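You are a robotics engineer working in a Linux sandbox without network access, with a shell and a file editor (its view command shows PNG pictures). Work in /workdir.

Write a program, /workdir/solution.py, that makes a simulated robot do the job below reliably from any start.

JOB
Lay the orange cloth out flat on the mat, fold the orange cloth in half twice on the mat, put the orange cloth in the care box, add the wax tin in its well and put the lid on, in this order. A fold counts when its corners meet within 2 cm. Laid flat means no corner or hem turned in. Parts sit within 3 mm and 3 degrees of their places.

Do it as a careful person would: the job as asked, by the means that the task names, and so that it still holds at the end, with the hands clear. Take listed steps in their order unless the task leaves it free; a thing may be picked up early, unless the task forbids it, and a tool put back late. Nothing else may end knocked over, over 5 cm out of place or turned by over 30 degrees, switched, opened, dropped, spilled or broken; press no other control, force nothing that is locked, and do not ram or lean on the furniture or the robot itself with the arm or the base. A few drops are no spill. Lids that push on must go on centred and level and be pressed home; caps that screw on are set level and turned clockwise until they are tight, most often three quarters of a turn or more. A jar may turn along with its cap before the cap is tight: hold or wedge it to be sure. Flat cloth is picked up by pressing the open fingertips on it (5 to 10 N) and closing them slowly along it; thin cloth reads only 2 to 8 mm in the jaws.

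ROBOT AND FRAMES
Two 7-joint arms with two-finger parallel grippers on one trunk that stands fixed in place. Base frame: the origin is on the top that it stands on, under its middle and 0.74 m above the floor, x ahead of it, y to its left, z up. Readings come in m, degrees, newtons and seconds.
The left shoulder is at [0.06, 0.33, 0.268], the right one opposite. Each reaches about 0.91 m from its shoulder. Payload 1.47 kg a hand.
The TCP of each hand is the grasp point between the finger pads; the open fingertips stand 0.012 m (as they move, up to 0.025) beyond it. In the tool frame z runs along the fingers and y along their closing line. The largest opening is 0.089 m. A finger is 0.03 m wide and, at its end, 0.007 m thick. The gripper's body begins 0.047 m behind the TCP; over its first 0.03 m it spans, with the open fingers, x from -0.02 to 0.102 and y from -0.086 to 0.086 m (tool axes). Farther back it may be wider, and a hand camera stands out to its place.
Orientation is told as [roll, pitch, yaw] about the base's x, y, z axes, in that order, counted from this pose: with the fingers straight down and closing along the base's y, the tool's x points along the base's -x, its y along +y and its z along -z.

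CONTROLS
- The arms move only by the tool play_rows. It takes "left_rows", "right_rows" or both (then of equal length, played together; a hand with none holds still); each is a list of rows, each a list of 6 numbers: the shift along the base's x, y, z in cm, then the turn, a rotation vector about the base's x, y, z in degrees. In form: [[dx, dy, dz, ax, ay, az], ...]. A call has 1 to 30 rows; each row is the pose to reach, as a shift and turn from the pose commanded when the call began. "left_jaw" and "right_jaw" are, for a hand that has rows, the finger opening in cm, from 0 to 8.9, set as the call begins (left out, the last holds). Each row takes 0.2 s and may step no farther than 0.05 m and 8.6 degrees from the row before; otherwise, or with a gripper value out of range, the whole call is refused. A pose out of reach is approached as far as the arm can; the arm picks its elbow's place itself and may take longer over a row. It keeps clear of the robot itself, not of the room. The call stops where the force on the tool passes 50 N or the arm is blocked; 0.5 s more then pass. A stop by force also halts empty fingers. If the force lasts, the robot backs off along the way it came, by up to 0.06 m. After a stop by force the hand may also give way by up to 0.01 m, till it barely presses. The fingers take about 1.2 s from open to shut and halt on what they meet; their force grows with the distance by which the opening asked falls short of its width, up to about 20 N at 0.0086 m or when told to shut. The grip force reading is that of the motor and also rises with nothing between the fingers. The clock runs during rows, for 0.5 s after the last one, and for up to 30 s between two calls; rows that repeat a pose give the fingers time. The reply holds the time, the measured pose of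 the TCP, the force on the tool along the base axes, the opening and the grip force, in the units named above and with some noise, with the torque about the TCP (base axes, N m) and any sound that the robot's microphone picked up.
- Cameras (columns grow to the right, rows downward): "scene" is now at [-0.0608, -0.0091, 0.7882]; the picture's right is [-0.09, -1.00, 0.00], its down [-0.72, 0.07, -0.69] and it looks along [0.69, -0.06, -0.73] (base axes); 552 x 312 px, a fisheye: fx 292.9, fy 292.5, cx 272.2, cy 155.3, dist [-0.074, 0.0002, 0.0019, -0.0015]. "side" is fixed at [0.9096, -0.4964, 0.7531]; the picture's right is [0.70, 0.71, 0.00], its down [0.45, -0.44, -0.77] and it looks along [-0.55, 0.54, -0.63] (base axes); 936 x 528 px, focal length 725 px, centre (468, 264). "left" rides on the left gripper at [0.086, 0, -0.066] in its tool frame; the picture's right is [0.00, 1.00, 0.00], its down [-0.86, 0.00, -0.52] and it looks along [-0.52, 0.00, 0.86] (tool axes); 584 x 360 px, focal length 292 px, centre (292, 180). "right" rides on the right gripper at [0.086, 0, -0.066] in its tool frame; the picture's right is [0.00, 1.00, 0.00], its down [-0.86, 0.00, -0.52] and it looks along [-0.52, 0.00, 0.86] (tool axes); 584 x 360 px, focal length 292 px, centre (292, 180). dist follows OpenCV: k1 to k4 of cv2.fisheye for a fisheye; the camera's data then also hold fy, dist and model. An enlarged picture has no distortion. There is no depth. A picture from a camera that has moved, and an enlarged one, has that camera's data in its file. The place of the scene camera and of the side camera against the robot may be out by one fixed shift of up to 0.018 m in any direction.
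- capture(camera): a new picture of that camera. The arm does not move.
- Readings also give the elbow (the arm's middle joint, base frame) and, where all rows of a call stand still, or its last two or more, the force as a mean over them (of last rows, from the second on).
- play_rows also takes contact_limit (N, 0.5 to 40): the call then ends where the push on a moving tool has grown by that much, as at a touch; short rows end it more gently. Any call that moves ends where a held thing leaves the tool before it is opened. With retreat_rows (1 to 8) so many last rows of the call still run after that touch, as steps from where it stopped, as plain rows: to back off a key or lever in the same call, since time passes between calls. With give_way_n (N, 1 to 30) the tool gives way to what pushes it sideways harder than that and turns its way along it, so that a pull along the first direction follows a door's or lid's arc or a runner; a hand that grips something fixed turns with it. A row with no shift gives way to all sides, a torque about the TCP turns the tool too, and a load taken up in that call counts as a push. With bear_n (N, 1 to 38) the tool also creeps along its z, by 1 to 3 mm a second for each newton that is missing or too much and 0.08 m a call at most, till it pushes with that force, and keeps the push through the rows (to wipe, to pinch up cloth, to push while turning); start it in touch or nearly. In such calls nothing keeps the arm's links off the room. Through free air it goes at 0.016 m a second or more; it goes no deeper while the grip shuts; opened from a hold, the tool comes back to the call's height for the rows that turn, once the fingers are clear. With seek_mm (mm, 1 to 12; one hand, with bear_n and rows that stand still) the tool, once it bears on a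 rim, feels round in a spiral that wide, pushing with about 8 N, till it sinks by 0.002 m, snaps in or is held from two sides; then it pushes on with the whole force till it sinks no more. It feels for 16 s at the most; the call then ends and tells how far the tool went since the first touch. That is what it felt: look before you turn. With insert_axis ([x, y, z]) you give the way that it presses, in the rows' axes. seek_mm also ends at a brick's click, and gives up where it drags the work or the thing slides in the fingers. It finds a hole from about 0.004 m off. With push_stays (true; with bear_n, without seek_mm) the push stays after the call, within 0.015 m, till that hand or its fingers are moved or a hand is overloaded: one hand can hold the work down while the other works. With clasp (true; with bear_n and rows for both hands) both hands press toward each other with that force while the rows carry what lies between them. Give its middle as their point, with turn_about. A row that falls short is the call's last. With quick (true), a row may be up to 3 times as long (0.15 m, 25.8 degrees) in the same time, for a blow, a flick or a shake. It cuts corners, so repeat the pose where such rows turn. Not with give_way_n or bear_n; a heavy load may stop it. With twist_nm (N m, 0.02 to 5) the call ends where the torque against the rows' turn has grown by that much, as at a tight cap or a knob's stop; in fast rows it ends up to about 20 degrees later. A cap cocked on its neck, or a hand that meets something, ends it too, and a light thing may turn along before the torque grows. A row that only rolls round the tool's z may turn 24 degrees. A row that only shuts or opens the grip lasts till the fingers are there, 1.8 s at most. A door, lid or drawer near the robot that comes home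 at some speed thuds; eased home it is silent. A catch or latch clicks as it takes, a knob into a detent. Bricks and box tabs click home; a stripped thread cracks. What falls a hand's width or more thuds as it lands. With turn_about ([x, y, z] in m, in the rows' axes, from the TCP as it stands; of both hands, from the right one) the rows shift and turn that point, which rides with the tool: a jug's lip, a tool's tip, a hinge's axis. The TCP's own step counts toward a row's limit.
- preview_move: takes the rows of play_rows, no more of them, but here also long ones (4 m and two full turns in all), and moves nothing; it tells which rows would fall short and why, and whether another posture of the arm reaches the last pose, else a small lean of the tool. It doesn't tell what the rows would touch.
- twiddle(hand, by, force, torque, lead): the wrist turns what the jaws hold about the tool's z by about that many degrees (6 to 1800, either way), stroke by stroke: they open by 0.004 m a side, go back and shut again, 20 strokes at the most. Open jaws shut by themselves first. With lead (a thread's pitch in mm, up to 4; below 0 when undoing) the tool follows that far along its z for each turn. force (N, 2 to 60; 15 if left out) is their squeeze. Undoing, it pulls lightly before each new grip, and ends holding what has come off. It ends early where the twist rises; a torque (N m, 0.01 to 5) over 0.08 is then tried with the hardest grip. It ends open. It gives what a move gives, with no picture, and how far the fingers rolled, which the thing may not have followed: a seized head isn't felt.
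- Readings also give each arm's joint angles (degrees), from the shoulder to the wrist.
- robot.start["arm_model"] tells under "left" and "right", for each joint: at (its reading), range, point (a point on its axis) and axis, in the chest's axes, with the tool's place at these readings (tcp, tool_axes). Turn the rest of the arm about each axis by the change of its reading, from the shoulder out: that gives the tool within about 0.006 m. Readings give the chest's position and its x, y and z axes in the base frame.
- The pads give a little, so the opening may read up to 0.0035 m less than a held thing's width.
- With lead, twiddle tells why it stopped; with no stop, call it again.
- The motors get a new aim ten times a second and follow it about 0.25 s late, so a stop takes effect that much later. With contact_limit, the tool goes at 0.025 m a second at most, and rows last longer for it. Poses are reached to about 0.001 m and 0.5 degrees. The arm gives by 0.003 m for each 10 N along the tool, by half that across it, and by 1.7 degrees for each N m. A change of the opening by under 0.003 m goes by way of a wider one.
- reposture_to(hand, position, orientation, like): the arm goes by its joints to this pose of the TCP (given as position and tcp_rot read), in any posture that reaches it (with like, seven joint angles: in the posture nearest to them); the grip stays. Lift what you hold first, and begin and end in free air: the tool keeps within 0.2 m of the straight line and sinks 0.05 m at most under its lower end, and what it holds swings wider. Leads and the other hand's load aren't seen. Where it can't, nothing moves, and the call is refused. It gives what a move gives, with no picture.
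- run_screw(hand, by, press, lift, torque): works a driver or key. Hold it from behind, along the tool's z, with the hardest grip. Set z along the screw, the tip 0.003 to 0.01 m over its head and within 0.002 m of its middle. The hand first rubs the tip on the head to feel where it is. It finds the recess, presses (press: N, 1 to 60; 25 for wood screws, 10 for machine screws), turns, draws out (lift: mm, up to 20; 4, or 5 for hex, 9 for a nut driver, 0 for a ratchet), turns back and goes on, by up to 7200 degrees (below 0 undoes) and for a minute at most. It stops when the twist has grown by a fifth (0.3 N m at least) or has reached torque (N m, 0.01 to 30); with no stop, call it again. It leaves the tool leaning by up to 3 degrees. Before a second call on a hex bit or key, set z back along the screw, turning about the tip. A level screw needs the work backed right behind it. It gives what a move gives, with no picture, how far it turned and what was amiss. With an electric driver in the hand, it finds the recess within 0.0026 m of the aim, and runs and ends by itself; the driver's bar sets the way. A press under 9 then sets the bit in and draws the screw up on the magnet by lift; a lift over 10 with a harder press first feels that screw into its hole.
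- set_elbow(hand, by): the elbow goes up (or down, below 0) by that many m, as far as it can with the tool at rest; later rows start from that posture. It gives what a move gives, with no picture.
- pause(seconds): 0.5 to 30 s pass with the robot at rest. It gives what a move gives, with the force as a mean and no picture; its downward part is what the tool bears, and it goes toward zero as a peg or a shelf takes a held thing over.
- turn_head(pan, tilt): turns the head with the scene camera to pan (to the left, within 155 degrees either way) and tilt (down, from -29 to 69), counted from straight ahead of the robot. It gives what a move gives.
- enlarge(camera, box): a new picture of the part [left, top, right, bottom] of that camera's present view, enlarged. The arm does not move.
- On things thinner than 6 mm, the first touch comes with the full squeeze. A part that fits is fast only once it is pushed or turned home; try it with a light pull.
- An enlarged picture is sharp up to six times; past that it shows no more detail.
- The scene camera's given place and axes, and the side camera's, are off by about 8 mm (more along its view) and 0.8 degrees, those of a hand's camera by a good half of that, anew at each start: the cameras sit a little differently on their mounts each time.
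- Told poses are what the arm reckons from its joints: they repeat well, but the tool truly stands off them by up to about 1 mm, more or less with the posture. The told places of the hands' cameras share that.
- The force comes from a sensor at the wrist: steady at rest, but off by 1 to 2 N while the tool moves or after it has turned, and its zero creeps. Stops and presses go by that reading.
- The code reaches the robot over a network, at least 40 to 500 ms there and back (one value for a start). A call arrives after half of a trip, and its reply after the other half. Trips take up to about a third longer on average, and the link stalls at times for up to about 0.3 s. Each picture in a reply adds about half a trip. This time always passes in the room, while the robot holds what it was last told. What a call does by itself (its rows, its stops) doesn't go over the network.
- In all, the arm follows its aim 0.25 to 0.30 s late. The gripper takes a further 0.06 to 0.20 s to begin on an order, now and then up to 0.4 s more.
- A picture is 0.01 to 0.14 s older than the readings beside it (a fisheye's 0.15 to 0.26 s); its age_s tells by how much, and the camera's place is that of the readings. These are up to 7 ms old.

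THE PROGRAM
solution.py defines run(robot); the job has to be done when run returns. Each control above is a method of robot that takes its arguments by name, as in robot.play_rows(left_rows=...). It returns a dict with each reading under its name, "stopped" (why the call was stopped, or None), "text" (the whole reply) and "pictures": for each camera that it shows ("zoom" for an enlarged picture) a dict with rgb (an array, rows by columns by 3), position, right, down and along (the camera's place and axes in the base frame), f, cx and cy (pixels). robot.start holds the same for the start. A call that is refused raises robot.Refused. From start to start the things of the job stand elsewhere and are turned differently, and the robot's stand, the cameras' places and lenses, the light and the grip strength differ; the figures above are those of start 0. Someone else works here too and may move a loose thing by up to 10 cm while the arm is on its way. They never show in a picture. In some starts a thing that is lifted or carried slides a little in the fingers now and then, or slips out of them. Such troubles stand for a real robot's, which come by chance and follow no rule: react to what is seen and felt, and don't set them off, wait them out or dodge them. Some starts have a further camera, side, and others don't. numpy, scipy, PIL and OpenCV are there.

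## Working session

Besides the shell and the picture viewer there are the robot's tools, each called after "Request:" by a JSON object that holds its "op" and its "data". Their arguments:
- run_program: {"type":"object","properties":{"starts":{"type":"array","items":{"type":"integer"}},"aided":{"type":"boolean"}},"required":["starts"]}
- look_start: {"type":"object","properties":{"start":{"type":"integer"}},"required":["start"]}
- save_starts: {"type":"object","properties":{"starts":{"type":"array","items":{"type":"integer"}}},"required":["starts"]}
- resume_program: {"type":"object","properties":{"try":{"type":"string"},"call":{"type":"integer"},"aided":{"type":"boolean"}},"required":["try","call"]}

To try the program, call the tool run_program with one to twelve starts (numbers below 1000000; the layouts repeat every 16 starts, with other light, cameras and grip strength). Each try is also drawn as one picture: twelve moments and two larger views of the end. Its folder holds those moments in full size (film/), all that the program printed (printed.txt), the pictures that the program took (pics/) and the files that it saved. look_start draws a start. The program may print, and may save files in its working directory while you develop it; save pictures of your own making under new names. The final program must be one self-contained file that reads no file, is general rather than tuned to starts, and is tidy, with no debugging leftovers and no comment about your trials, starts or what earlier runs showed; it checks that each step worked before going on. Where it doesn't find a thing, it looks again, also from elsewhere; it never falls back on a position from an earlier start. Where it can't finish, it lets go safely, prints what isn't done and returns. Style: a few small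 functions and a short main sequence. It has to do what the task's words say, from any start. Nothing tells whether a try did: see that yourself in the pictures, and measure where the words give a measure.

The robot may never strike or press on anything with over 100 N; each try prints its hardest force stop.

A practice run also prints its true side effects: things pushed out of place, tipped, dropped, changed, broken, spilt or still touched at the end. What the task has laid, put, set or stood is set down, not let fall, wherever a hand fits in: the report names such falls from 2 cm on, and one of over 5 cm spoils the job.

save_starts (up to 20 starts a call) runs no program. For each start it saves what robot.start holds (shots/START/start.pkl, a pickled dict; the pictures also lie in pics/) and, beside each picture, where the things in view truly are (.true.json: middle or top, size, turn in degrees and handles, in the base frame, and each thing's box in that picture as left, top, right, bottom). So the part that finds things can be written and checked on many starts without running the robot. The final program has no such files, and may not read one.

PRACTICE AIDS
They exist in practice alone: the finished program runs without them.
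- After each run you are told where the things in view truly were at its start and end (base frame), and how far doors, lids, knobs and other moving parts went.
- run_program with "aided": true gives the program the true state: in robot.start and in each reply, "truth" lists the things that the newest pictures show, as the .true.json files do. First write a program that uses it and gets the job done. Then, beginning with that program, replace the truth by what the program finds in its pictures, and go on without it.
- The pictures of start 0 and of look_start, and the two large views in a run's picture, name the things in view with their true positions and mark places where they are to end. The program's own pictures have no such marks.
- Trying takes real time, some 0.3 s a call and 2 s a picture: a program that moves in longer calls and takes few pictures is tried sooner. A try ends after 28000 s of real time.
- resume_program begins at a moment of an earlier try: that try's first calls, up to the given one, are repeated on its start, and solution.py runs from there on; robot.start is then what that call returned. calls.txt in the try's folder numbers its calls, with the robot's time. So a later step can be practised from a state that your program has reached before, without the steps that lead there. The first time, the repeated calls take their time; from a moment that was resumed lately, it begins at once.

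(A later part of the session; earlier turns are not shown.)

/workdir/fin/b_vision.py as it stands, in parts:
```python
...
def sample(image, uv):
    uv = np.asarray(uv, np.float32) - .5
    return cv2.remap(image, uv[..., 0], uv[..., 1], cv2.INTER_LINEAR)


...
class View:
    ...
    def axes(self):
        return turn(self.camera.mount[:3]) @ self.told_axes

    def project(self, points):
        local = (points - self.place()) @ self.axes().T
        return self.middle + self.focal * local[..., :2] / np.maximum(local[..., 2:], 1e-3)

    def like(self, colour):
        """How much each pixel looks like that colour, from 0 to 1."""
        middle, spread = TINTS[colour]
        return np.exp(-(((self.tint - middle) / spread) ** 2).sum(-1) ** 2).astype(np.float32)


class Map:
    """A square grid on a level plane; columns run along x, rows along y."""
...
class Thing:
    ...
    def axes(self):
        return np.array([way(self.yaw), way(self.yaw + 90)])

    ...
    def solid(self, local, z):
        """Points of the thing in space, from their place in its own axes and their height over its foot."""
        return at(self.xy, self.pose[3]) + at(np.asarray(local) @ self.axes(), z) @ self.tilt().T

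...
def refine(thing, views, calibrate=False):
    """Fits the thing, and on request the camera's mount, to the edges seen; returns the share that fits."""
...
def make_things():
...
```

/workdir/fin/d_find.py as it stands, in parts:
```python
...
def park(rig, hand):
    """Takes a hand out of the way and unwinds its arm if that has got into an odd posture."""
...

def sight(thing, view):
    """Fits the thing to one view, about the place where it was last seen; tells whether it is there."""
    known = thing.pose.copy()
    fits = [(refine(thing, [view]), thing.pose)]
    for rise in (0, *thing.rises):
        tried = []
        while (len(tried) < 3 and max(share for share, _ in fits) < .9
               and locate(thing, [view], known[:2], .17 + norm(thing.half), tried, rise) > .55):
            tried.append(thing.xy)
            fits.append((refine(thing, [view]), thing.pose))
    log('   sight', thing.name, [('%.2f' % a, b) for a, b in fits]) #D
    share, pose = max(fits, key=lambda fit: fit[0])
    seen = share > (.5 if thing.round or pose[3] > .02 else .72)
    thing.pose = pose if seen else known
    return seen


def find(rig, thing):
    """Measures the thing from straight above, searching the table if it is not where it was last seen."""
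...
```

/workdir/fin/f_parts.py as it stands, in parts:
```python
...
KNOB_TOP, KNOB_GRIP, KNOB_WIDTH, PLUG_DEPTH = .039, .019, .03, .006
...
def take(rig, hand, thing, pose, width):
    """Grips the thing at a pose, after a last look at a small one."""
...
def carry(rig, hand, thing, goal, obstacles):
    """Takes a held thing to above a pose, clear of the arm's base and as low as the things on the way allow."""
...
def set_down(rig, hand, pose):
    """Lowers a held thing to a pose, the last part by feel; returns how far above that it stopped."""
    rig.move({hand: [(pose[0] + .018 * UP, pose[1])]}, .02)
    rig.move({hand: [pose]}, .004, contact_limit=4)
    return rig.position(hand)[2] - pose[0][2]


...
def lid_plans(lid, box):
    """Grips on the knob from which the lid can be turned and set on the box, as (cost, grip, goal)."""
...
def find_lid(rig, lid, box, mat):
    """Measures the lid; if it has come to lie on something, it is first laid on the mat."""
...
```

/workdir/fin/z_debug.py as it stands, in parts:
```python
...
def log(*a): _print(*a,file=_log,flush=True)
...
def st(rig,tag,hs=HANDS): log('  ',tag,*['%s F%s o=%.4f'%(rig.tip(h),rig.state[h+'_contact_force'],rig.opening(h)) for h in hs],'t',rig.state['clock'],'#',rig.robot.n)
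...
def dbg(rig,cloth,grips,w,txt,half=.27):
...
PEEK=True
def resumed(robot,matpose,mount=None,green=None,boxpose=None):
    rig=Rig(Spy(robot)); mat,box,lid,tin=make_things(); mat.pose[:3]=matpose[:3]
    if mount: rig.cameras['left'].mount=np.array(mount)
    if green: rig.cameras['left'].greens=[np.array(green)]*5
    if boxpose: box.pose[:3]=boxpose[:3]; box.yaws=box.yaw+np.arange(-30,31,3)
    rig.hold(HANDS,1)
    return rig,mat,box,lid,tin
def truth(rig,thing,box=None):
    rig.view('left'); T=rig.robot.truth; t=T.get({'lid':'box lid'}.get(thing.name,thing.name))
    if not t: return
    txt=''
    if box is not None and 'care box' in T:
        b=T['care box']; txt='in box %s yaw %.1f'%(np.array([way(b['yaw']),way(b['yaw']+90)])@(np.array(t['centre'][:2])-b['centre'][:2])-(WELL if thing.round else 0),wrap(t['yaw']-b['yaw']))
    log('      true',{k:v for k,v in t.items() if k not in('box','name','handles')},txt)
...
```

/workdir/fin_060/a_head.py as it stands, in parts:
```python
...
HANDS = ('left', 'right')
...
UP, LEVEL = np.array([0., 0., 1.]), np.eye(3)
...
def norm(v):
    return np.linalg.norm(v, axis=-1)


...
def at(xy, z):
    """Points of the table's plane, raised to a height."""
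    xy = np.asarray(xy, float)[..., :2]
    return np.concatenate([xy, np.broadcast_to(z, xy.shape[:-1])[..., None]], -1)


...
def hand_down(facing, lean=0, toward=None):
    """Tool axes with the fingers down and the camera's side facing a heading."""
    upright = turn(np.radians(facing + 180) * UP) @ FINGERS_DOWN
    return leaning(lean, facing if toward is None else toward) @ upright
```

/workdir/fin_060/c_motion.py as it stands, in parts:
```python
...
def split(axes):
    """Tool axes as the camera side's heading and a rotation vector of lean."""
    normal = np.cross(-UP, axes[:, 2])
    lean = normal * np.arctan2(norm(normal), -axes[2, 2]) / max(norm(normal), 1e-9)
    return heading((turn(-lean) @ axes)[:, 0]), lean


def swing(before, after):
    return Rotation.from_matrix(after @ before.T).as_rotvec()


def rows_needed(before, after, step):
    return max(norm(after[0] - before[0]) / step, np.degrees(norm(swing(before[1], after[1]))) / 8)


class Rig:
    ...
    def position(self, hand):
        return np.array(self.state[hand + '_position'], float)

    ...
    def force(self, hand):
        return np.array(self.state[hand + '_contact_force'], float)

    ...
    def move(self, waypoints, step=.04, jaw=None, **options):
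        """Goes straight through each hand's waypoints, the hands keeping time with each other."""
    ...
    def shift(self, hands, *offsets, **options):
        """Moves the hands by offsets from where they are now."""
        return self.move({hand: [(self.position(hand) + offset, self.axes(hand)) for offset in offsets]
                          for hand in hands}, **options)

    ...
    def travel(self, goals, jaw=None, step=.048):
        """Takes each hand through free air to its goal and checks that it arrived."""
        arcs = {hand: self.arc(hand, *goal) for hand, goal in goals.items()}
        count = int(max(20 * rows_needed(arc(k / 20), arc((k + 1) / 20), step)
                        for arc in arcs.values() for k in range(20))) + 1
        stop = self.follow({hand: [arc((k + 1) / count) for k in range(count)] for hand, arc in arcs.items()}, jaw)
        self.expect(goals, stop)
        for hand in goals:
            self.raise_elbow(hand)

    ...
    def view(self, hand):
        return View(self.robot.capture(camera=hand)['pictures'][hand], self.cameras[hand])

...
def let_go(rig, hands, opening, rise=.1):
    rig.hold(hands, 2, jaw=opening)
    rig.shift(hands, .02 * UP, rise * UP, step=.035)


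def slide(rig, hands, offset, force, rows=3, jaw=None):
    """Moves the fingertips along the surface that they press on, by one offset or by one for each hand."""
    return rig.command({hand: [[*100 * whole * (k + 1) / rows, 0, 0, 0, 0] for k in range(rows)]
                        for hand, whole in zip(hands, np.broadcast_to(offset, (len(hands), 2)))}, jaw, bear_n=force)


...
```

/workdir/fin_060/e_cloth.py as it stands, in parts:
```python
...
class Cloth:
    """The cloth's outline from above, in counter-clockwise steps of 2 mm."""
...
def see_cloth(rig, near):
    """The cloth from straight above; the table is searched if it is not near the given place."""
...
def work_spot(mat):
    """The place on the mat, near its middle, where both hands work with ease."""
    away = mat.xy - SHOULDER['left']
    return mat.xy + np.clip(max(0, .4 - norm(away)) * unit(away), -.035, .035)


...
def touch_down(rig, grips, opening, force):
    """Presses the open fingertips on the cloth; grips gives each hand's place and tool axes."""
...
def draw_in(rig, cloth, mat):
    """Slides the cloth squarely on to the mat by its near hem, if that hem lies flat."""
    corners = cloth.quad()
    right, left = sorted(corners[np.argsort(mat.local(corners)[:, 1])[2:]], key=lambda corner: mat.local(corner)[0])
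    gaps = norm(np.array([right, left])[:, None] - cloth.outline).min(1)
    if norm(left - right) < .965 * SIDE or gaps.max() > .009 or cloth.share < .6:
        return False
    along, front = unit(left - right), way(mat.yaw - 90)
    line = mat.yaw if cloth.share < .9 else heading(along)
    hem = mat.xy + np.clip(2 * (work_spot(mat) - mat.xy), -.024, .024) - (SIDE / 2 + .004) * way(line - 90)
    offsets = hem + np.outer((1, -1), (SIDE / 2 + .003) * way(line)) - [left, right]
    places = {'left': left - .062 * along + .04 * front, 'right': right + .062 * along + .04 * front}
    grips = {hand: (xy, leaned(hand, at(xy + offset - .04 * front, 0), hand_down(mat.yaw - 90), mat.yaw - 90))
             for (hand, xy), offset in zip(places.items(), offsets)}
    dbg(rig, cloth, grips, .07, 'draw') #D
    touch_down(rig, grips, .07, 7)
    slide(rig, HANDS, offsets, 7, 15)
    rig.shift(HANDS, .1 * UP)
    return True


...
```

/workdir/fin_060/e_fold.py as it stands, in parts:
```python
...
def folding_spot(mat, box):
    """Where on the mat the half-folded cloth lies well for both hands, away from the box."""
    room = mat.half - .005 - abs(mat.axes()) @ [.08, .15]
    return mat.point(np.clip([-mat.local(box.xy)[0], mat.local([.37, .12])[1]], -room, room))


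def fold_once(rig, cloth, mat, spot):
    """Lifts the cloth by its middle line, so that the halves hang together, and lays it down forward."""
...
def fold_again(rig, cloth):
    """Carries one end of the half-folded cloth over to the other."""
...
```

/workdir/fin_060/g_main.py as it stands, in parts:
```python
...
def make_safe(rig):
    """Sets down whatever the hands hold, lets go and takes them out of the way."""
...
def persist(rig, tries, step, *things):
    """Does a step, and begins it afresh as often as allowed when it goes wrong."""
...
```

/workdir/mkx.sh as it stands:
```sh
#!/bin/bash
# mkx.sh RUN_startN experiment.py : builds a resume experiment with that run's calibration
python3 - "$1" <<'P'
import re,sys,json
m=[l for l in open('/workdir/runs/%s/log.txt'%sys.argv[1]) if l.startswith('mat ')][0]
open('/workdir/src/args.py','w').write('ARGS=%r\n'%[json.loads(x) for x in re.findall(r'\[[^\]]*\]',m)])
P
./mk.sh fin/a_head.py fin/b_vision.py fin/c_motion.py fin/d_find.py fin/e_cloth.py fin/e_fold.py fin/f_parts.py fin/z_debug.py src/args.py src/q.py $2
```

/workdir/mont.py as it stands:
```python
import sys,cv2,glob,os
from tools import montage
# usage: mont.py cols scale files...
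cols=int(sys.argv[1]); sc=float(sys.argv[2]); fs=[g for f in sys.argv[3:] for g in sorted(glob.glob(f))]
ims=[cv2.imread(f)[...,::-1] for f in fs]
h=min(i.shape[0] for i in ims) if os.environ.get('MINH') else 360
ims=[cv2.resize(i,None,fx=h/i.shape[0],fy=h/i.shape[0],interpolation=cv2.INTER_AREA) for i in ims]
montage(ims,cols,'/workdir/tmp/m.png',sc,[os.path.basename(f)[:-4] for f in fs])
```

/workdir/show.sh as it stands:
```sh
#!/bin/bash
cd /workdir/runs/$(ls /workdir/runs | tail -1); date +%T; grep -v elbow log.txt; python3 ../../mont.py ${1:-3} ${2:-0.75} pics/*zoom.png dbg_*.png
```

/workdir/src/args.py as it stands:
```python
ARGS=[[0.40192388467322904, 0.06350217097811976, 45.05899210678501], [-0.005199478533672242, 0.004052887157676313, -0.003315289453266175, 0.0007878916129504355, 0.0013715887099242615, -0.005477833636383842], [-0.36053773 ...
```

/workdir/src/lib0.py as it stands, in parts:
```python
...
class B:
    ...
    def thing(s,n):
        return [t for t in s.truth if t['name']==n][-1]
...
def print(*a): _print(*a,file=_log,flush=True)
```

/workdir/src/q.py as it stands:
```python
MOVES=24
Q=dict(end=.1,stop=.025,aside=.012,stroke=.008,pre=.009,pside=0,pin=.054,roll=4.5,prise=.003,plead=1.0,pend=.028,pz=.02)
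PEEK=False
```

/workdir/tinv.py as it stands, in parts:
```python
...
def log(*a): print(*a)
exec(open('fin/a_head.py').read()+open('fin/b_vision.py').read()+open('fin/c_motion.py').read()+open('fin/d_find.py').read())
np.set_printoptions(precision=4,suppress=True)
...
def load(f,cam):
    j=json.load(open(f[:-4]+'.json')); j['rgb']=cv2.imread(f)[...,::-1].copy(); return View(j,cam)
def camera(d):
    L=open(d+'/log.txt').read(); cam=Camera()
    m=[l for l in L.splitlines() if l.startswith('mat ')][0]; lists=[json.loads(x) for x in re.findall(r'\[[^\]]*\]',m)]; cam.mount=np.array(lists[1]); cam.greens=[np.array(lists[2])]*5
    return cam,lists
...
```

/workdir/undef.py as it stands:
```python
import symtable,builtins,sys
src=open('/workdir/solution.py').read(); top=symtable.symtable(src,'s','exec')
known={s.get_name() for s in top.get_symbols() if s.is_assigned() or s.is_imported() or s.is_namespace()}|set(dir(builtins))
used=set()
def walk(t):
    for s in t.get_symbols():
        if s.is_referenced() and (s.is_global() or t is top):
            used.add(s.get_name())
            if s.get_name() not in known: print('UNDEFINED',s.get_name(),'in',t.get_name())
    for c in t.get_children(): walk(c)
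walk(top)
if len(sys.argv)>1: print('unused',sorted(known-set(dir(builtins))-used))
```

```bash
cd /workdir; cat > src/x2.py <<'P'
def run(robot):
    rig,mat,box,lid,tin=resumed(robot,*ARGS[:4]); lid.pose[:3]=ARGS[4][:3]
    def prev(goals):
        rows={h+'_rows':np.round([[*100*(p-rig.position(h)),*np.degrees(swing(rig.axes(h),R))] for p,R in g],2).tolist() for h,g in goals.items()}
        return rig.robot.preview_move(**rows)['text'][:420]
    for lean in (-27,-35):
        R=hand_down(0,lean)
        rig.travel({'left':(np.array([.33,.245,.1]),R)},.07)
        for both in (0,1):
            if both: rig.travel({'right':(np.array([.32,.07,.1]),hand_down(0))},.07)
            g={'left':[(np.array([x,.245,z]),R) for x,z in ((.3,.027),(.24,.027),(.22,.027),(.21,.027),(.2,.027),(.2,.02),(.19,.01))]}
            if both: g['right']=[(np.array([x,.07,.023]),hand_down(0)) for x in (.3,.24,.22,.21,.2,.2,.2)]
            log(lean,both,prev(g))
        park(rig,'right')
    for off,yaw in (([.012,.01],8),([-.09,.05],35)):
        find(rig,lid); fake=make_things()[1]; fake.pose=box.pose+[*off,yaw,0,0,0]
        _,pose,goal=min(lid_plans(lid,fake),key=lambda p:p[0])
        take(rig,'left',lid,pose,KNOB_WIDTH); carry(rig,'left',lid,goal,[box]); set_down(rig,'left',goal); let_go(rig,['left'],.06); truth(rig,lid,box)
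        try: find_lid(rig,lid,box,mat)
        except Trouble as t: log('TROUBLE',t); make_safe(rig)
    persist(rig,2,put_lid,lid,box,mat); log('DONE')
P
./mkx.sh 057_start18 src/x2.py; python3 undef.py
```

```text
UNDEFINED make_safe in run
UNDEFINED persist in run
19:46:43
UNDEFINED make_safe in run
UNDEFINED persist in run
```

Request:
{"op": "resume_program", "data": {"try": "057_start18", "call": 142, "aided": true}}

```text
start 18: the program crashed; ended at 372 s after 24 calls; force stops 0; side effects: none; picture: runs/061_start18/film.png
truly, at the start (base frame, m): orange cloth middle [0.18, -0.14, 0.021], its own corners [[0.123, -0.242, 0.001], [0.181, -0.156, 0.001], [0.136, -0.042, 0.001], [0.274, -0.172, 0.001]], 27% lying open; mat top [0.403, 0.064, 0.003], turned 45.0 degrees; care box top [0.681, 0.245, 0.005], turned 45.0 degrees; wax tin middle [0.237, 0.33, 0.016], turned 64.0 degrees; box lid middle [0.488, 0.581, 0.02], turned 144.0 degrees; oil flask middle [0.57, 0.312, 0.018], turned 45.0 degrees; care box middle [0.66, 0.266, 0.028], turned 45.0 degrees
truly, at the end (base frame, m): orange cloth middle [0.363, 0.14, 0.007], its own corners [[0.295, 0.211, 0.004], [0.29, 0.203, 0.012], [0.293, 0.208, 0.007], [0.297, 0.211, 0.006]], 28% lying open; mat top [0.403, 0.064, 0.003], turned 45.0 degrees; care box top [0.681, 0.245, 0.005], turned 45.0 degrees; wax tin middle [0.237, 0.33, 0.016], turned 64.0 degrees; box lid middle [0.531, 0.511, 0.02], turned 121.0 degrees; oil flask middle [0.57, 0.312, 0.018], turned 45.0 degrees; care box middle [0.66, 0.266, 0.028], turned 45.0 degrees
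Traceback (most recent call last):
  File "solution.py", line 1414, in run
    take(rig,'left',lid,pose,KNOB_WIDTH); carry(rig,'left',lid,goal,[box]); set_down(rig,'left',goal); let_go(rig,['left'],.06); truth(rig,lid,box)
                                          ~~~~~^^^^^^^^^^^^^^^^^^^^^^^^^^^
  File "solution.py", line 1168, in carry
    raise Trouble(f'the {thing.name} did not stay in the hand')
<run_path>.Trouble: the lid did not stay in the hand
```

```bash
cd /workdir; cat runs/061_start18/log.txt | sed -E "s/'size': \[[^]]*\], //; s/np.float64//g; s/array//g" | cut -c1-470
```

```text
-27 0 every row is in reach
-27 1 every row is in reach
-35 0 every row is in reach
-35 1 every row is in reach
   sight lid [('1.00', ([  0.4867,   0.58  , 144.3333,  -0.0007,   0.0016,  -0.0023]))]
   found lid [-0.0013 -0.001   0.3333 -0.0007  0.0016 -0.0023]
   took [0.4864 0.5793 0.0177] F[-0.2, 0.2, 0.2] o=0.0296 t 366.6 # 20
      true {'centre': [0.487, 0.581, 0.02], 'yaw': 144.0, 'tilt': 0, 'foot_top_z': [0.0, 0.039]} 
   STOP #23 371.8 stopped in row 12 (left hand): the held thing left the tool; the commanded pose is now the measured one
   carried [0.5653 0.4508 0.0915] F[0.1, -1.3, -0.2] o=0.0000 t 371.8 # 23
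      true {'centre': [0.531, 0.511, 0.02], 'yaw': 121.0, 'tilt': 0, 'foot_top_z': [0.0, 0.039]} 
```

```bash
cd /workdir; sed -i 's#fin/f_parts.py fin/z_debug.py#fin/f_parts.py src/g.py fin/z_debug.py#' mkx.sh; sed -i '1a sed "/^def run/,\\$d" fin/g_main.py > src/g.py' mkx.sh; cat > src/x2.py <<'P'
def run(robot):
    rig,mat,box,lid,tin=resumed(robot,*ARGS[:4]); lid.pose[:3]=ARGS[4][:3]
    for lean,parts in ((-27,1),(-27,5),(-36,1)):
        R=hand_down(0,lean)
        touch_down(rig,{'right':(np.array([.36,-.265]),R)},.07,7); log(lean,rig.position('right'),rig.force('right'))
        for k in range(parts):
            stop=slide(rig,['right'],np.array([-.165,.02])/parts,7,15//parts); log('  ',rig.position('right'),rig.force('right'),rig.state['right_joint angles'],stop)
        log(rig.state['text'][:300])
        rig.shift(['right'],.1*UP)
    park(rig,'right')
    def misplace(rig,off,yaw):
        find(rig,lid); fake=make_things()[1]; fake.pose=box.pose+[*off,yaw,0,0,0]
        _,pose,goal=min(lid_plans(lid,fake),key=lambda p:p[0])
        take(rig,'left',lid,pose,KNOB_WIDTH); carry(rig,'left',lid,goal,[box]); set_down(rig,'left',goal); let_go(rig,['left'],.06); truth(rig,lid,box)
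    for off,yaw in (([.012,.01],8),([-.09,.05],35)):
        try:
            persist(rig,3,misplace,off,yaw); find_lid(rig,lid,box,mat)
        except Trouble as t: log('TROUBLE',t); make_safe(rig)
    persist(rig,2,put_lid,lid,box,mat); log('DONE')
P
./mkx.sh 057_start18 src/x2.py
```

```text
19:49:24
```

Request:
{"op": "resume_program", "data": {"try": "057_start18", "call": 142, "aided": true}}

```text
start 18: the program crashed; ended at 762 s after 187 calls; force stops 0; side effects: none; picture: runs/062_start18/film.png
truly, at the start (base frame, m): orange cloth middle [0.18, -0.14, 0.021], its own corners [[0.123, -0.242, 0.001], [0.181, -0.156, 0.001], [0.136, -0.042, 0.001], [0.274, -0.172, 0.001]], 27% lying open; mat top [0.403, 0.064, 0.003], turned 45.0 degrees; care box top [0.681, 0.245, 0.005], turned 45.0 degrees; wax tin middle [0.237, 0.33, 0.016], turned 64.0 degrees; box lid middle [0.488, 0.581, 0.02], turned 144.0 degrees; oil flask middle [0.57, 0.312, 0.018], turned 45.0 degrees; care box middle [0.66, 0.266, 0.028], turned 45.0 degrees
truly, at the end (base frame, m): orange cloth middle [0.363, 0.14, 0.007], its own corners [[0.295, 0.211, 0.004], [0.29, 0.204, 0.012], [0.293, 0.208, 0.007], [0.297, 0.211, 0.006]], 28% lying open; mat top [0.403, 0.064, 0.003], turned 45.0 degrees; care box top [0.681, 0.245, 0.005], turned 45.0 degrees; wax tin middle [0.237, 0.33, 0.016], turned 64.0 degrees; box lid middle [0.57, 0.315, 0.076], turned 80.0 degrees; oil flask middle [0.57, 0.312, 0.018], turned 45.0 degrees
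Traceback (most recent call last):
  File "solution.py", line 1329, in persist
    return step(rig, *things)
  File "solution.py", line 1291, in put_lid
    find(rig, box)
    ~~~~^^^^^^^^^^
  File "solution.py", line 598, in find
    raise Trouble(f'the {thing.name} was not found')
<run_path>.Trouble: the care box was not found

The above exception was the direct cause of the following exception:

Traceback (most recent call last):
  File "solution.py", line 1449, in run
    persist(rig,2,put_lid,lid,box,mat); log('DONE')
    ~~~~~~~^^^^^^^^^^^^^^^^^^^^^^^^^^^
  File "solution.py", line 1334, in persist
    raise Trouble(str(trouble)) from trouble
<run_path>.Trouble: the care box was not found
```

```bash
cd /workdir; cat runs/062_start18/log.txt | sed -E "s/'size': \[[^]]*\], //; s/np.float64//g; s/array//g; s/  +/ /g" | cut -c1-300
```

```text
-27 [ 0.3642 -0.2642 0.0226] [0.1 0.8 7.9]
 [ 0.2 -0.245 0.0248] [0. 0.2 0. ] [3.2, -11.8, 19.4, 168.5, 17.7, 49.3, 6.6] 
clock: 342.0
left_position: [0.3248, 0.1645, 0.4428]
left_tcp_rot: [-0.1, 26.0, 148.1]
left_contact_force: [-0.3, 0.3, -0.2]
left_torque: [-0.04, -0.05, 0.0]
left_opening: 0.0888
left_gripper_force: 0.0
left_joint angles: [27.6, -49.7, 2.3, 130.0, 2.8, 73.7, -2.5]
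left_elbow: [-0.109, 0.416, 0.498]

-27 [ 0.3657 -0.264 0.0225] [-0.2 1.1 8.2]
 [ 0.3333 -0.261 0.0236] [ 0.7 -0.2 1.1] [-2.9, 9.5, 13.5, 144.0, 3.4, 53.1, 8.3] 
 [ 0.3003 -0.2566 0.0245] [-0.1 -0.1 0.1] [-2.1, 4.7, 14.6, 150.3, 5.9, 51.4, 8.1] 
 [ 0.2668 -0.2524 0.0237] [ 0.5 -0.2 0.8] [-0.9, -0.2, 16.0, 156.7, 8.9, 49.7, 7.8] 
 [ 0.2333 -0.2484 0.0244] [ 0. -0.2 0. ] [1.0, -5.6, 17.4, 162.6, 12.8, 49.1, 7.3] 
 [ 0.2001 -0.2449 0.0235] [0.6 0.4 1.1] [3.8, -11.2, 18.8, 168.4, 17.5, 48.9, 6.9] 
clock: 358.8
left_position: [0.3249, 0.1645, 0.4428]
left_tcp_rot: [-0.1, 26.0, 148.1]
left_contact_force: [-0.1, 0.3, 0.0]
left_torque: [-0.03, -0.02, -0.01]
left_opening: 0.0888
left_gripper_force: 0.0
left_joint angles: [27.6, -49.7, 2.3, 130.0, 2.8, 73.7, -2.5]
left_elbow: [-0.109, 0.416, 0.498]
-36 [ 0.3666 -0.2652 0.0234] [2.6 0.7 5.1]
 [ 0.2021 -0.245 0.0238] [ 2.7 -0.2 4.5] [1.2, -1.5, 17.1, 161.0, 13.5, 55.5, 7.2] 
clock: 373.5
left_position: [0.3248, 0.1645, 0.4428]
left_tcp_rot: [-0.1, 26.0, 148.1]
left_contact_force: [-0.1, 0.2, -0.2]
left_torque: [-0.03, -0.02, 0.0]
left_opening: 0.0888
left_gripper_force: 0.0
left_joint angles: [27.6, -49.7, 2.3, 130.0, 2.8, 73.7, -2.5]
left_elbow: [-0.109, 0.416, 0.498]

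 sight lid [('1.00', ([ 0.487 , 0.5796, 144.3447, -0.0008, 0.0037, 0.0001]))]
 found lid [-0.001 -0.0014 0.3447 -0.0008 0.0037 0.0001]
 took [0.4866 0.5788 0.0182] F[-0.1, -0.6, 0.3] o=0.0296 t 392.8 # 34
 true {'centre': [0.488, 0.581, 0.02], 'yaw': 144.0, 'tilt': 0, 'foot_top_z': [0.0, 0.039]} 
 carried [0.6724 0.2748 0.0916] F[-0.2, -0.2, -2.9] o=0.0296 t 399.8 # 37
 true {'centre': [0.676, 0.273, 0.089], 'yaw': 51.0, 'tilt': 1, 'foot_top_z': [0.066, 0.112]} 
 STOP #40 403.2 stopped in row 5 (left hand): the force on the tool changed by as much as was asked; the commanded pose now lies on the row's line
 true {'centre': [0.676, 0.273, 0.076], 'yaw': 51.0, 'tilt': 0, 'foot_top_z': [0.056, 0.095]} in box [ 0.0163 -0.0064] yaw 6.0
 sight lid [('0.00', ([ 0.487 , 0.5796, 144.3447, -0.0008, 0.0037, 0.0001]))]
 sight lid [('0.68', ([ 0.6272, 0.3051, 138.2893, -0.021 , -0.1686, -0.0854])), ('0.68', ([ 0.6272, 0.3051, 138.2863, -0.021 , -0.1688, -0.0853])), ('0.65', ([ 0.706 , 0.2384, 137.853 , -0.0005, -0.2229, -0.0356])), ('0.16', ([ 0.6846, 0.273 , 59.2078, 0.0613, -0.0426, 0.2358])), ('0.49', ([ 0.6625,
 sight lid [('0.71', ([ 0.7017, 0.2536, 136.5172, 0.0264, -0.4063, 0.1452])), ('0.65', ([ 0.6207, 0.3127, 138.0575, -0.0203, -0.173 , -0.0797])), ('0.71', ([ 0.7016, 0.254 , 136.4535, 0.0276, -0.4122, 0.1497])), ('0.12', ([ 0.6944, 0.2762, 68.4139, 0.0769, -0.1289, 0.5562])), ('0.79', ([ 0.675 , 0.2
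 found lid [-0.001 -0.001 0.3531 0.0555 0.0029 0.0064]
 took [0.6749 0.2722 0.0748] F[0.0, 1.4, 0.1] o=0.0296 t 482.0 # 70
 true {'centre': [0.675, 0.272, 0.076], 'yaw': 51.0, 'tilt': 0, 'foot_top_z': [0.056, 0.095]} 
 carried [0.3623 0.0179 0.0522] F[-0.4, 0.5, -3.1] o=0.0296 t 489.1 # 73
 true {'centre': [0.363, 0.018, 0.053], 'yaw': 11.0, 'tilt': 1, 'foot_top_z': [0.032, 0.074]} 
 STOP #76 492.3 stopped in row 3 (left hand): the force on the tool changed by as much as was asked; the commanded pose now lies on the row's line
 sight lid [('1.00', ([ 0.3625, 0.0193, 10.7959, 0.0095, 0.0591, 0.0152]))]
 found lid [-0.0005 0.0003 -0.2041 0.0095 0.0591 0.0152]
 print lid [np.float32(16.612953), np.float32(10.670885)]
 sight lid [('1.00', ([ 0.3624, 0.0192, 10.7997, 0.0094, 0.0574, 0.0123]))]
 found lid [-0.0006 0.0002 -0.2003 0.0094 0.0574 0.0123]
 took [0.3627 0.0187 0.0279] F[-0.4, -0.2, 0.3] o=0.0296 t 510.7 # 88
 true {'centre': [0.363, 0.018, 0.029], 'yaw': 11.0, 'tilt': 3, 'foot_top_z': [0.002, 0.056]} 
 STOP #91 513.4 stopped in row 2 (left hand): the held thing left the tool; the commanded pose is now the measured one
 carried [0.3636 0.0179 0.0504] F[0.0, 0.2, 0.1] o=0.0000 t 513.4 # 91
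 true {'centre': [0.365, 0.016, 0.029], 'yaw': 10.0, 'tilt': 3, 'foot_top_z': [0.002, 0.055]} 
TROUBLE misplace 513.4 the lid did not stay in the hand
 sight lid [('1.00', ([ 0.3646, 0.017 , 10.5494, 0.009 , 0.0526, 0.0106]))]
 found lid [-0.0004 0.001 0.5494 0.009 0.0526 0.0106]
 took [0.3651 0.0162 0.0281] F[0.3, 0.2, 0.3] o=0.0296 t 534.9 # 102
 true {'centre': [0.365, 0.016, 0.029], 'yaw': 10.0, 'tilt': 3, 'foot_top_z': [0.002, 0.055]} 
 carried [0.5696 0.315 0.0921] F[0.4, -0.5, -3.2] o=0.0296 t 540.3 # 105
 true {'centre': [0.57, 0.316, 0.093], 'yaw': 80.0, 'tilt': 1, 'foot_top_z': [0.072, 0.114]} 
 STOP #108 543.8 stopped in row 5 (left hand): the force on the tool changed by as much as was asked; the commanded pose now lies on the row's line
 true {'centre': [0.57, 0.315, 0.076], 'yaw': 80.0, 'tilt': 0, 'foot_top_z': [0.056, 0.095]} in box [-0.029 0.0983] yaw 35.0
 sight lid [('0.03', ([0.3375, 0.0042, 0.0534, 0.003 , 0.0609, 0.0173])), ('0.05', ([ 0.618 , 0.2482, -10.3704, -0.0181, -0.0764, -0.0862])), ('0.24', ([ 0.6492, 0.2637, 49.6199, 0.0017, 0.0024, 0.1452])), ('0.01', ([ 0.545 , 0.2504, -42.9863, 0.0172, -0.0166, 0.0841])), ('0.29', ([ 0.6468, 0.2471, 
 sight lid [('0.68', ([ 0.5694, 0.3143, 80.0549, 0.0556, 0.0018, 0.0012])), ('0.74', ([ 0.5106, 0.3236, 170.1816, -0.0331, -0.0047, 0.0005])), ('0.33', ([ 0.6572, 0.2676, 143.675 , 0.0216, 0.1447, -0.5163])), ('0.35', ([ 0.624 , 0.3041, 169.9705, -0.0334, -0.0167, 0.0093])), ('0.68', ([ 0.5694, 0.31
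 sight lid [('0.72', ([ 0.5278, 0.3224, 170.1593, -0.0331, -0.0047, 0.0013])), ('0.72', ([ 0.5278, 0.3224, 170.1594, -0.0331, -0.0048, 0.0012])), ('0.34', ([ 0.6092, 0.309 , 170.0062, -0.033 , -0.0359, 0.0116])), ('0.47', ([ 0.5623, 0.3342, 80.7632, -0.0009, -0.0614, 0.055 ])), ('0.60', ([ 0.5693, 0
 found lid [-0.0422 0.0074 90.1593 -0.0331 -0.0047 0.0013]
 print lid [np.float32(2.023195), np.float32(2.2329338)]
 sight lid [('0.72', ([ 0.5228, 0.3231, -9.8465, -0.0332, -0.0062, 0.0027])), ('0.72', ([ 0.5228, 0.3231, 170.1521, -0.0332, -0.0063, 0.0026])), ('0.29', ([ 0.6342, 0.3039, 169.9564, -0.0334, -0.0229, 0.008 ])), ('0.39', ([ 0.5796, 0.3128, 170.0322, -0.0333, 0.0048, -0.0012])), ('0.62', ([ 0.5696, 0
 found lid [ -0.0472 0.0081 -89.8465 -0.0332 -0.0062 0.0027]
 print lid [np.float32(2.3060842), np.float32(1.9714661)]
 sight care box [('0.61', ([ 0.6597, 0.2649, 45.0164, 0. , 0. , 0. ])), ('0.10', ([ 0.8086, 0.1172, 45.4463, 0. , 0. , 0. ])), ('0.17', ([ 0.8546, 0.074 , 45.0448, 0. , 0. , 0. ])), ('0.06', ([ 0.6417, 0.2362, 67.1477, 0. , 0. , 0. ]))]
TROUBLE put_lid 641.9 row 20 steps farther than a row can; nothing moved
 sight lid [('0.72', ([ 0.5251, 0.3227, -9.8621, -0.0333, -0.0033, 0.0023])), ('0.72', ([ 0.5251, 0.3227, 170.1388, -0.0333, -0.0035, 0.0024])), ('0.31', ([ 0.6268, 0.305 , 170.0465, -0.0336, -0.0056, 0.008 ])), ('0.46', ([ 0.5602, 0.334 , 80.5148, -0.0021, -0.0362, 0.0333])), ('0.61', ([ 0.5693, 0.
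 found lid [ -0.0449 0.0077 -89.8621 -0.0333 -0.0033 0.0023]
 print lid [np.float32(2.4450736), np.float32(2.10567)]
 sight care box [('0.00', ([-0.12 , 0.625 , 45.0567, 0. , 0. , 0. ])), ('0.25', ([ 0.0785, 0.2839, 45.1243, 0. , 0. , 0. ])), ('0.17', ([-0.084 , 0.7259, 47.7038, 0. , 0. , 0. ])), ('0.25', ([ 0.119 , 0.3246, 45.0815, 0. , 0. , 0. ]))]
 sight care box [('0.19', ([ 0.0344, 0.4441, 44.9761, 0. , 0. , 0. ])), ('0.21', ([ 0.0202, 0.4299, 45.149 , 0. , 0. , 0. ])), ('0.19', ([ 0.0433, 0.4527, 44.771 , 0. , 0. , 0. ])), ('0.15', ([-0.0431, 0.3666, 44.9754, 0. , 0. , 0. ]))]
 sight care box [('0.00', ([ 0.015 , 0.4 , 51.0567, 0. , 0. , 0. ])), ('0.29', ([-0.0622, 0.3721, 45.0235, 0. , 0. , 0. ])), ('0.23', ([-0.0171, 0.4169, 45.1568, 0. , 0. , 0. ])), ('0.28', ([-0.12 , 0.3142, 45.0241, 0. , 0. , 0. ]))]
 sight care box [('0.10', ([ 0.6198, 0.2515, 66.6438, 0. , 0. , 0. ])), ('0.06', ([ 0.8056, 0.1209, 45.707 , 0. , 0. , 0. ])), ('0.11', ([ 0.6229, 0.2548, 67.1538, 0. , 0. , 0. ])), ('0.06', ([ 0.5987, 0.1763, 74.5872, 0. , 0. , 0. ]))]
 sight care box [('0.10', ([ 0.8092, 0.1218, 47.4682, 0. , 0. , 0. ])), ('0.07', ([ 0.6437, 0.245 , 65.0917, 0. , 0. , 0. ])), ('0.53', ([ 0.6595, 0.265 , 45.0317, 0. , 0. , 0. ])), ('0.00', ([ 0.5751, 0.1474, 45.833 , 0. , 0. , 0. ]))]
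 sight care box [('0.05', ([ 0.6497, 0.2338, 63.6468, 0. , 0. , 0. ])), ('0.12', ([ 0.6288, 0.2502, 63.6811, 0. , 0. , 0. ])), ('0.40', ([ 0.6471, 0.2773, 44.9794, 0. , 0. , 0. ])), ('0.16', ([ 0.5476, 0.2395, 80.1387, 0. , 0. , 0. ]))]
TROUBLE put_lid 753.7 the care box was not found
```

```bash
cd /workdir; python3 - <<'P'
s=open('fin/d_find.py').read()
s=s.replace('''def sight(thing, view):''','''def fit_share(thing, view):
    """Fits the thing; a lid counts only if it is wood all over and nowhere below the table."""
    share = refine(thing, [view])
    if thing.rises:
        face = thing.solid(Map(np.zeros(2), 1, .05, 0).points[..., :2] * .9 * thing.half, thing.top)
        seen = sample(view.clear, view.project(face)) > .5
        wood = sample(view.like(thing.colour), view.project(face)) > .1
        log('      face %.2f %.3f' % ((wood & seen).sum() / max(seen.sum(), 1), face[..., 2].min())) #D
        share *= (wood & seen).sum() > .85 * seen.sum() and face[..., 2].min() > .003
    return share, thing.pose


def sight(thing, view):''')
s=s.replace("fits = [(refine(thing, [view]), thing.pose)]","fits = [fit_share(thing, view)]").replace("fits.append((refine(thing, [view]), thing.pose))","fits.append(fit_share(thing, view))")
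open('fin/d_find.py','w').write(s)
s=open('fin/c_motion.py').read()
s=s.replace('''max(20 * rows_needed(arc(k / 20), arc((k + 1) / 20), step)
                        for arc in arcs.values() for k in range(20))''','''max(50 * rows_needed(arc(k / 50), arc((k + 1) / 50), step)
                        for arc in arcs.values() for k in range(50))''')
open('fin/c_motion.py','w').write(s)
P
cat > tlid2.py <<'P'
from tinv import *
def pics(d): return sorted(glob.glob(d+'/pics/*_left.png'),key=lambda f:int(f.split('/')[-1].split('_')[0]))
import io,contextlib
def tr(lid,v,tag):
    b=io.StringIO()
    with contextlib.redirect_stdout(b): ok=sight(lid,v)
    t=b.getvalue(); print(tag,ok,lid.pose,re.findall(r"'(\d\.\d\d)'",t),re.findall(r'face (\S+)',t))
cam,lists=camera('runs/057_start18')
for f in pics('runs/062_start18'):
    j=json.load(open(f[:-4]+'.json'))
    if abs(j['position'][2]-.43)<.005 and j['position'][0]>.45 and int(f.split('/')[-1].split('_')[0])<330:
        lid=make_things()[2]; lid.pose[:2]=j['position'][:2]; tr(lid,load(f,cam),f[-13:]+str(np.round(j['position'][:2],2)))
for d in sorted(glob.glob('runs/060_*')+glob.glob('runs/057_*')):
    cam,lists=camera(d)
    for k in (4,3):
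        fs=[f for f in pics(d) for j in [json.load(open(f[:-4]+'.json'))] if abs(j['position'][2]-.43)<.005 and norm(np.array(j['position'][:2])-lists[k][:2])<.1]
        if fs and (k==4 or d[-2:] in('32','36','39')):
            lid=make_things()[2]; lid.pose[:3]=lists[k]; tr(lid,load(fs[0 if k==4 else 2],cam),d[-11:]+' '+str(k))
P
python3 tlid2.py | cut -c1-230
```

```text
/209_left.png[0.48 0.58] True [  0.487    0.5796 144.3445  -0.0008   0.0037   0.    ] ['0.00', '1.00'] ['0.96', '1.00']
/227_left.png[0.48 0.58] False [0.4839 0.5761 0.     0.     0.     0.    ] ['0.00'] ['0.00']
/237_left.png[0.66 0.3 ] True [ 0.6627  0.2761 49.1976  0.0675 -0.234  -0.1206] ['0.00', '0.00', '0.00', '0.40', '0.50', '0.00', '0.40', '0.70', '0.42', '0.25'] ['0.97', '1.00', '1.00', '1.00', '1.00', '1.00', '0.92', '1.00', '0.8
/248_left.png[0.7  0.26] True [ 0.675   0.272  51.3525  0.0555  0.0029  0.0063] ['0.00', '0.00', '0.00', '0.50', '0.79', '0.00', '0.61', '0.69', '0.34', '0.00'] ['0.96', '1.00', '1.00', '1.00', '1.00', '1.00', '1.00', '1.00', '0.8
/310_left.png[0.58 0.32] True [ 0.5694  0.3143 80.0564  0.0556  0.0019  0.0012] ['0.00', '0.00', '0.00', '0.00', '0.68', '0.31', '0.00', '0.68', '0.29', '0.00'] ['1.00', '1.00', '0.99', '1.00', '1.00', '0.99', '0.84', '1.00', '0.9
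/312_left.png[0.51 0.32] True [ 0.5693  0.3146 80.1003  0.0554  0.0011  0.0033] ['0.00', '0.00', '0.00', '0.46', '0.60', '0.00', '0.24', '0.60', '0.00', '0.21'] ['1.00', '1.00', '1.00', '1.00', '1.00', '1.00', '0.93', '1.00', '0.8
/315_left.png[0.53 0.32] True [ 0.5696  0.3145 80.1019  0.0552 -0.0017  0.0071] ['0.00', '0.00', '0.00', '0.00', '0.62', '0.23', '0.00', '0.62', '0.00', '0.28'] ['1.00', '1.00', '1.00', '0.96', '1.00', '0.99', '0.76', '1.00', '0.8
/317_left.png[0.66 0.27] True [ 0.6597  0.2648 45.0558  0.0434  0.0057  0.0039] ['0.21', '0.00', '0.00', '0.00', '0.54', '0.39', '0.61', '0.54', '0.40', '0.61'] ['0.94', '1.00', '0.95', '1.00', '1.00', '1.00', '0.95', '1.00', '1.0
057_start11 4 True [ 0.0164  0.6059 58.4596 -0.0003  0.0005  0.0014] ['1.00'] ['1.00']
057_start14 4 True [  0.4857   0.5495 100.3941  -0.0006  -0.0003  -0.0002] ['1.00'] ['1.00']
057_start15 4 True [-0.0024  0.5214 92.5207 -0.0003  0.0033  0.0021] ['0.99'] ['1.00']
057_start16 4 True [  0.3949   0.4847 121.7078   0.0004   0.0012   0.0018] ['1.00'] ['1.00']
057_start17 4 True [  0.4851   0.5558 161.8287  -0.0003   0.0012   0.0025] ['1.00'] ['1.00']
057_start18 4 True [  0.487    0.5797 144.3391  -0.0008   0.0006   0.0008] ['1.00'] ['1.00']
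057_start20 4 True [-0.0113  0.5452 15.8723 -0.001  -0.      0.0026] ['1.00'] ['1.00']
057_start24 4 True [  0.4698   0.5555 162.4282  -0.0002   0.0029   0.0006] ['1.00'] ['1.00']
057_start25 4 True [ 0.0091  0.5878 49.4442 -0.0003 -0.0016  0.0062] ['1.00'] ['1.00']
057_start28 4 True [ -0.0081   0.5611 157.6649   0.0002   0.0021  -0.    ] ['1.00'] ['1.00']
057_start29 4 True [-0.0114  0.6139 64.0099  0.0012 -0.0007  0.0033] ['1.00'] ['1.00']
/057_start7 4 True [  0.4724   0.5277 154.4336   0.0004   0.0086  -0.0012] ['1.00'] ['1.00']
060_start32 4 True [  0.3944   0.4841 121.6603   0.0009   0.0019  -0.0006] ['1.00'] ['1.00']
060_start32 3 False [ 0.6616  0.2663 44.9923  0.      0.      0.    ] ['0.00', '0.00'] ['0.42', '0.42']
060_start35 4 True [ 0.3982  0.4757 72.659   0.0006  0.0018  0.0028] ['1.00'] ['1.00']
060_start36 4 True [-0.0124  0.5442 15.7385 -0.0007  0.0035  0.0058] ['1.00'] ['1.00']
060_start36 3 False [ 0.3281  0.5043 90.0515  0.      0.      0.    ] ['0.00'] ['0.44']
060_start37 4 True [ 0.4919  0.5686 18.8997 -0.0001  0.0043  0.0017] ['1.00'] ['1.00']
060_start38 4 True [ 0.4411  0.5096 56.4511 -0.0001  0.0049 -0.0043] ['1.00'] ['1.00']
060_start39 4 True [  0.4739   0.5274 154.3781   0.0004  -0.0009  -0.0011] ['1.00'] ['1.00']
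060_start39 3 False [ 0.6616  0.2646 44.9713  0.      0.      0.    ] ['0.00', '0.00', '0.00'] ['0.41', '0.45', '0.41']
060_start41 4 True [ 0.0098  0.589  49.2703 -0.     -0.0011  0.0047] ['1.00'] ['1.00']
060_start42 4 True [ 0.0092  0.5783 40.952   0.0003  0.0016  0.0028] ['1.00'] ['1.00']
060_start43 4 True [ 0.0163  0.6059 58.5692  0.0017 -0.0008  0.0045] ['1.00'] ['1.00']
060_start44 4 True [ -0.0095   0.5629 157.9504   0.0005   0.0047  -0.0041] ['1.00'] ['1.00']
060_start45 4 True [-0.0086  0.6136 64.0038 -0.0008 -0.0005  0.0016] ['1.00'] ['1.00']
060_start47 4 True [-0.0027  0.5218 92.827   0.001   0.0089 -0.0015] ['0.97'] ['1.00']
```

```bash
cd /workdir; python3 - <<'P'
s=open('fin/e_cloth.py').read()
s=s.replace("""    slide(rig, HANDS, offsets, 7, 15)
""","""    st(rig, 'pressed') #D
    rig.move({hand: [(rig.position(hand) + at(offset, 0), rig.axes(hand))] for hand, offset in zip(HANDS, offsets)}, .011)
    st(rig, 'drawn') #D
""")
open('fin/e_cloth.py','w').write(s)
P
cat > src/x3.py <<'P'
def run(robot):
    rig,mat,box,lid,tin=resumed(robot,*ARGS[:4])
    cloth=Cloth(rig.view('left'),work_spot(mat))
    draw_in(rig,cloth,mat)
    cloth=see_cloth(rig,work_spot(mat)); dbg(rig,cloth,{},0,'after')
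    half=fold_once(rig,cloth,mat,folding_spot(mat,box))
    global PEEK; PEEK=True
    try: fold_again(rig,half)
    except Trouble as t: log('TROUBLE',t)
P
./mkx.sh 060_start47 src/x3.py; grep -c side runs/060_start47/calls.txt; ls runs/060_start{47,37,38,43,41,42}/pics/000*
```

```text
20:00:39
0
runs/060_start37/pics/000_left.json
runs/060_start37/pics/000_left.png
runs/060_start37/pics/000_right.json
runs/060_start37/pics/000_right.png
runs/060_start37/pics/000_scene.json
runs/060_start37/pics/000_scene.png
runs/060_start37/pics/000_side.json
runs/060_start37/pics/000_side.png
runs/060_start38/pics/000_left.json
runs/060_start38/pics/000_left.png
runs/060_start38/pics/000_right.json
runs/060_start38/pics/000_right.png
runs/060_start38/pics/000_scene.json
runs/060_start38/pics/000_scene.png
runs/060_start38/pics/000_side.json
runs/060_start38/pics/000_side.png
runs/060_start41/pics/000_left.json
runs/060_start41/pics/000_left.png
runs/060_start41/pics/000_right.json
runs/060_start41/pics/000_right.png
runs/060_start41/pics/000_scene.json
runs/060_start41/pics/000_scene.png
runs/060_start41/pics/000_side.json
runs/060_start41/pics/000_side.png
runs/060_start42/pics/000_left.json
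runs/060_start42/pics/000_left.png
runs/060_start42/pics/000_right.json
runs/060_start42/pics/000_right.png
runs/060_start42/pics/000_scene.json
runs/060_start42/pics/000_scene.png
runs/060_start42/pics/000_side.json
runs/060_start42/pics/000_side.png
runs/060_start43/pics/000_left.json
runs/060_start43/pics/000_left.png
runs/060_start43/pics/000_right.json
runs/060_start43/pics/000_right.png
runs/060_start43/pics/000_scene.json
runs/060_start43/pics/000_scene.png
runs/060_start43/pics/000_side.json
runs/060_start43/pics/000_side.png
runs/060_start47/pics/000_left.json
runs/060_start47/pics/000_left.png
runs/060_start47/pics/000_right.json
runs/060_start47/pics/000_right.png
runs/060_start47/pics/000_scene.json
runs/060_start47/pics/000_scene.png
runs/060_start47/pics/000_side.json
runs/060_start47/pics/000_side.png
```

Request:
{"op": "resume_program", "data": {"try": "060_start47", "call": 134, "aided": true}}

```text
start 47: the program ran to its end; ended at 442 s after 77 calls; force stops 3, the hardest at 50 N; side effects: none; picture: runs/063_start47/film.png
truly, at the start (base frame, m): orange cloth middle [0.378, -0.145, 0.019], its own corners [[0.41, -0.253, 0.001], [0.39, -0.157, 0.001], [0.279, -0.104, 0.001], [0.471, -0.097, 0.001]], 27% lying open; mat top [0.29, 0.18, 0.003], turned 90.0 degrees; care box top [0.358, 0.505, 0.005], turned 90.0 degrees; wax tin middle [0.102, -0.08, 0.016], turned -62.0 degrees; box lid middle [-0.004, 0.521, 0.02], turned -87.0 degrees; care box middle [0.329, 0.505, 0.028], turned 90.0 degrees; oil flask middle [0.232, 0.474, 0.018], turned 90.0 degrees
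truly, at the end (base frame, m): orange cloth middle [0.369, 0.218, 0.007], its own corners [[0.301, 0.29, 0.006], [0.302, 0.289, 0.007], [0.298, 0.285, 0.014], [0.301, 0.285, 0.004]], 28% lying open; mat top [0.29, 0.18, 0.003], turned 90.0 degrees; care box top [0.358, 0.505, 0.005], turned 90.0 degrees; wax tin middle [0.102, -0.08, 0.016], turned -62.0 degrees; box lid middle [-0.004, 0.521, 0.02], turned -87.0 degrees
```

```bash
cd /workdir; ./show.sh 4 .8 | cut -c1-200
```

```text
20:17:36
#0 call 2 t 323 draw share 0.642
   own  [[0.334, 0.332, 0.007], [0.299, 0.042, 0.011], [0.506, 0.011, -0.091], [0.514, 0.295, -0.119]] 0.69 0.011
   quad [0.2941 0.2081 0.2964 0.1715] [0.0056 0.0046 0.0036 0.0027]
   pressed [0.3631 0.2695 0.0112] F[1.7, 0.7, 6.1] o=0.0704 [0.3414 0.102  0.0047] F[-2.2, -2.2, 7.0] o=0.0707 t 334.6 # 7
   drawn [0.1973 0.2451 0.0102] F[3.7, -0.2, 4.4] o=0.0704 [0.2133 0.0708 0.0043] F[3.5, 0.9, 4.6] o=0.0704 t 338.6 # 8
#1 call 12 t 346 after share 0.940
   own  [[0.164, 0.299, 0.006], [0.184, 0.011, 0.017], [0.476, 0.038, 0.008], [0.456, 0.291, 0.006]] 0.94 0.022
   quad [0.2864 0.2982 0.2993 0.2612] [0.0052 0.0048 0.0012 0.0041]
   STOP #18 360.7 stopped in row 1 (left hand): the force on the tool passed its limit at 50 N (the readings are from after the stop); the commanded
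   pinch [0.3059 0.2842 0.0046] F[-1.3, 0.5, 2.4] o=0.0029 [0.3291 0.0391 0.0049] F[-0.3, 0.1, 1.2] o=0.0029 t 362.3 # 19
   hang [0.2296 0.2738 0.1706] F[0.1, -0.4, -0.3] o=0.0029 [0.2307 0.0084 0.1695] F[0.0, 0.1, -0.2] o=0.0029 t 366.4 # 21
#2 call 28 t 383 FOLDED share 0.518
   own  [[0.303, 0.289, 0.01], [0.304, -0.003, 0.016], [0.301, -0.011, 0.004], [0.301, 0.285, 0.004]] 0.52 0.016
   quad [0.1517 0.3016 0.1485 0.2998] [0.0045 0.0028 0.0004 0.003 ]
   gaps FOLD1 [[303, 289, 10], [304, -3, 16], [301, -11, 4], [301, 285, 4]] [292, 300, 7, 15, 288, 296] 0.52 0.016
   gaps shifted [[303, 296, 6], [302, 2, 15], [301, -11, 4], [301, 285, 4]] [294, 307, 11, 17, 283, 296] 0.52 0.015
   pinned [0.3744 0.0163 0.0039] F[-4.4, 1.8, 10.0] o=0.0592 t 402.5 # 44
   arched [0.3757 0.0266 0.0043] F[-0.7, -1.5, 4.6] o=0.0331 t 409.7 # 49
   STOP #51 411.5 stopped in row 3 (left hand): the held thing left the tool; the commanded pose is now the measured one
   scooped [0.3758 0.0518 0.0137] F[0.2, -1.1, 0.8] o=0.0043 t 416.1 # 57
   gaps scooped [[301, 288, 7], [322, 15, 23], [321, 11, 13], [301, 285, 4]] [274, 278, 4, 11, 271, 275] 0.45 0.031
   gaps released [[301, 289, 6], [303, 289, 8], [298, 279, 17], [301, 285, 4]] [3, 15, 4, 14, 6, 15] 0.28 0.024
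   gaps stroked [[301, 290, 6], [302, 289, 7], [298, 285, 14], [301, 285, 4]] [2, 10, 5, 9, 5, 10] 0.28 0.02
#3 call 75 t 441 FOLDED share 0.267
   own  [[0.301, 0.29, 0.006], [0.302, 0.289, 0.007], [0.298, 0.285, 0.014], [0.301, 0.285, 0.004]] 0.28 0.02
   quad [0.1543 0.1538 0.1529 0.1486] [0.0044 0.0032 0.0017 0.0029]
   gaps FOLD2 [[301, 290, 6], [302, 289, 7], [298, 285, 14], [301, 285, 4]] [2, 10, 5, 9, 5, 10] 0.28 0.02
```

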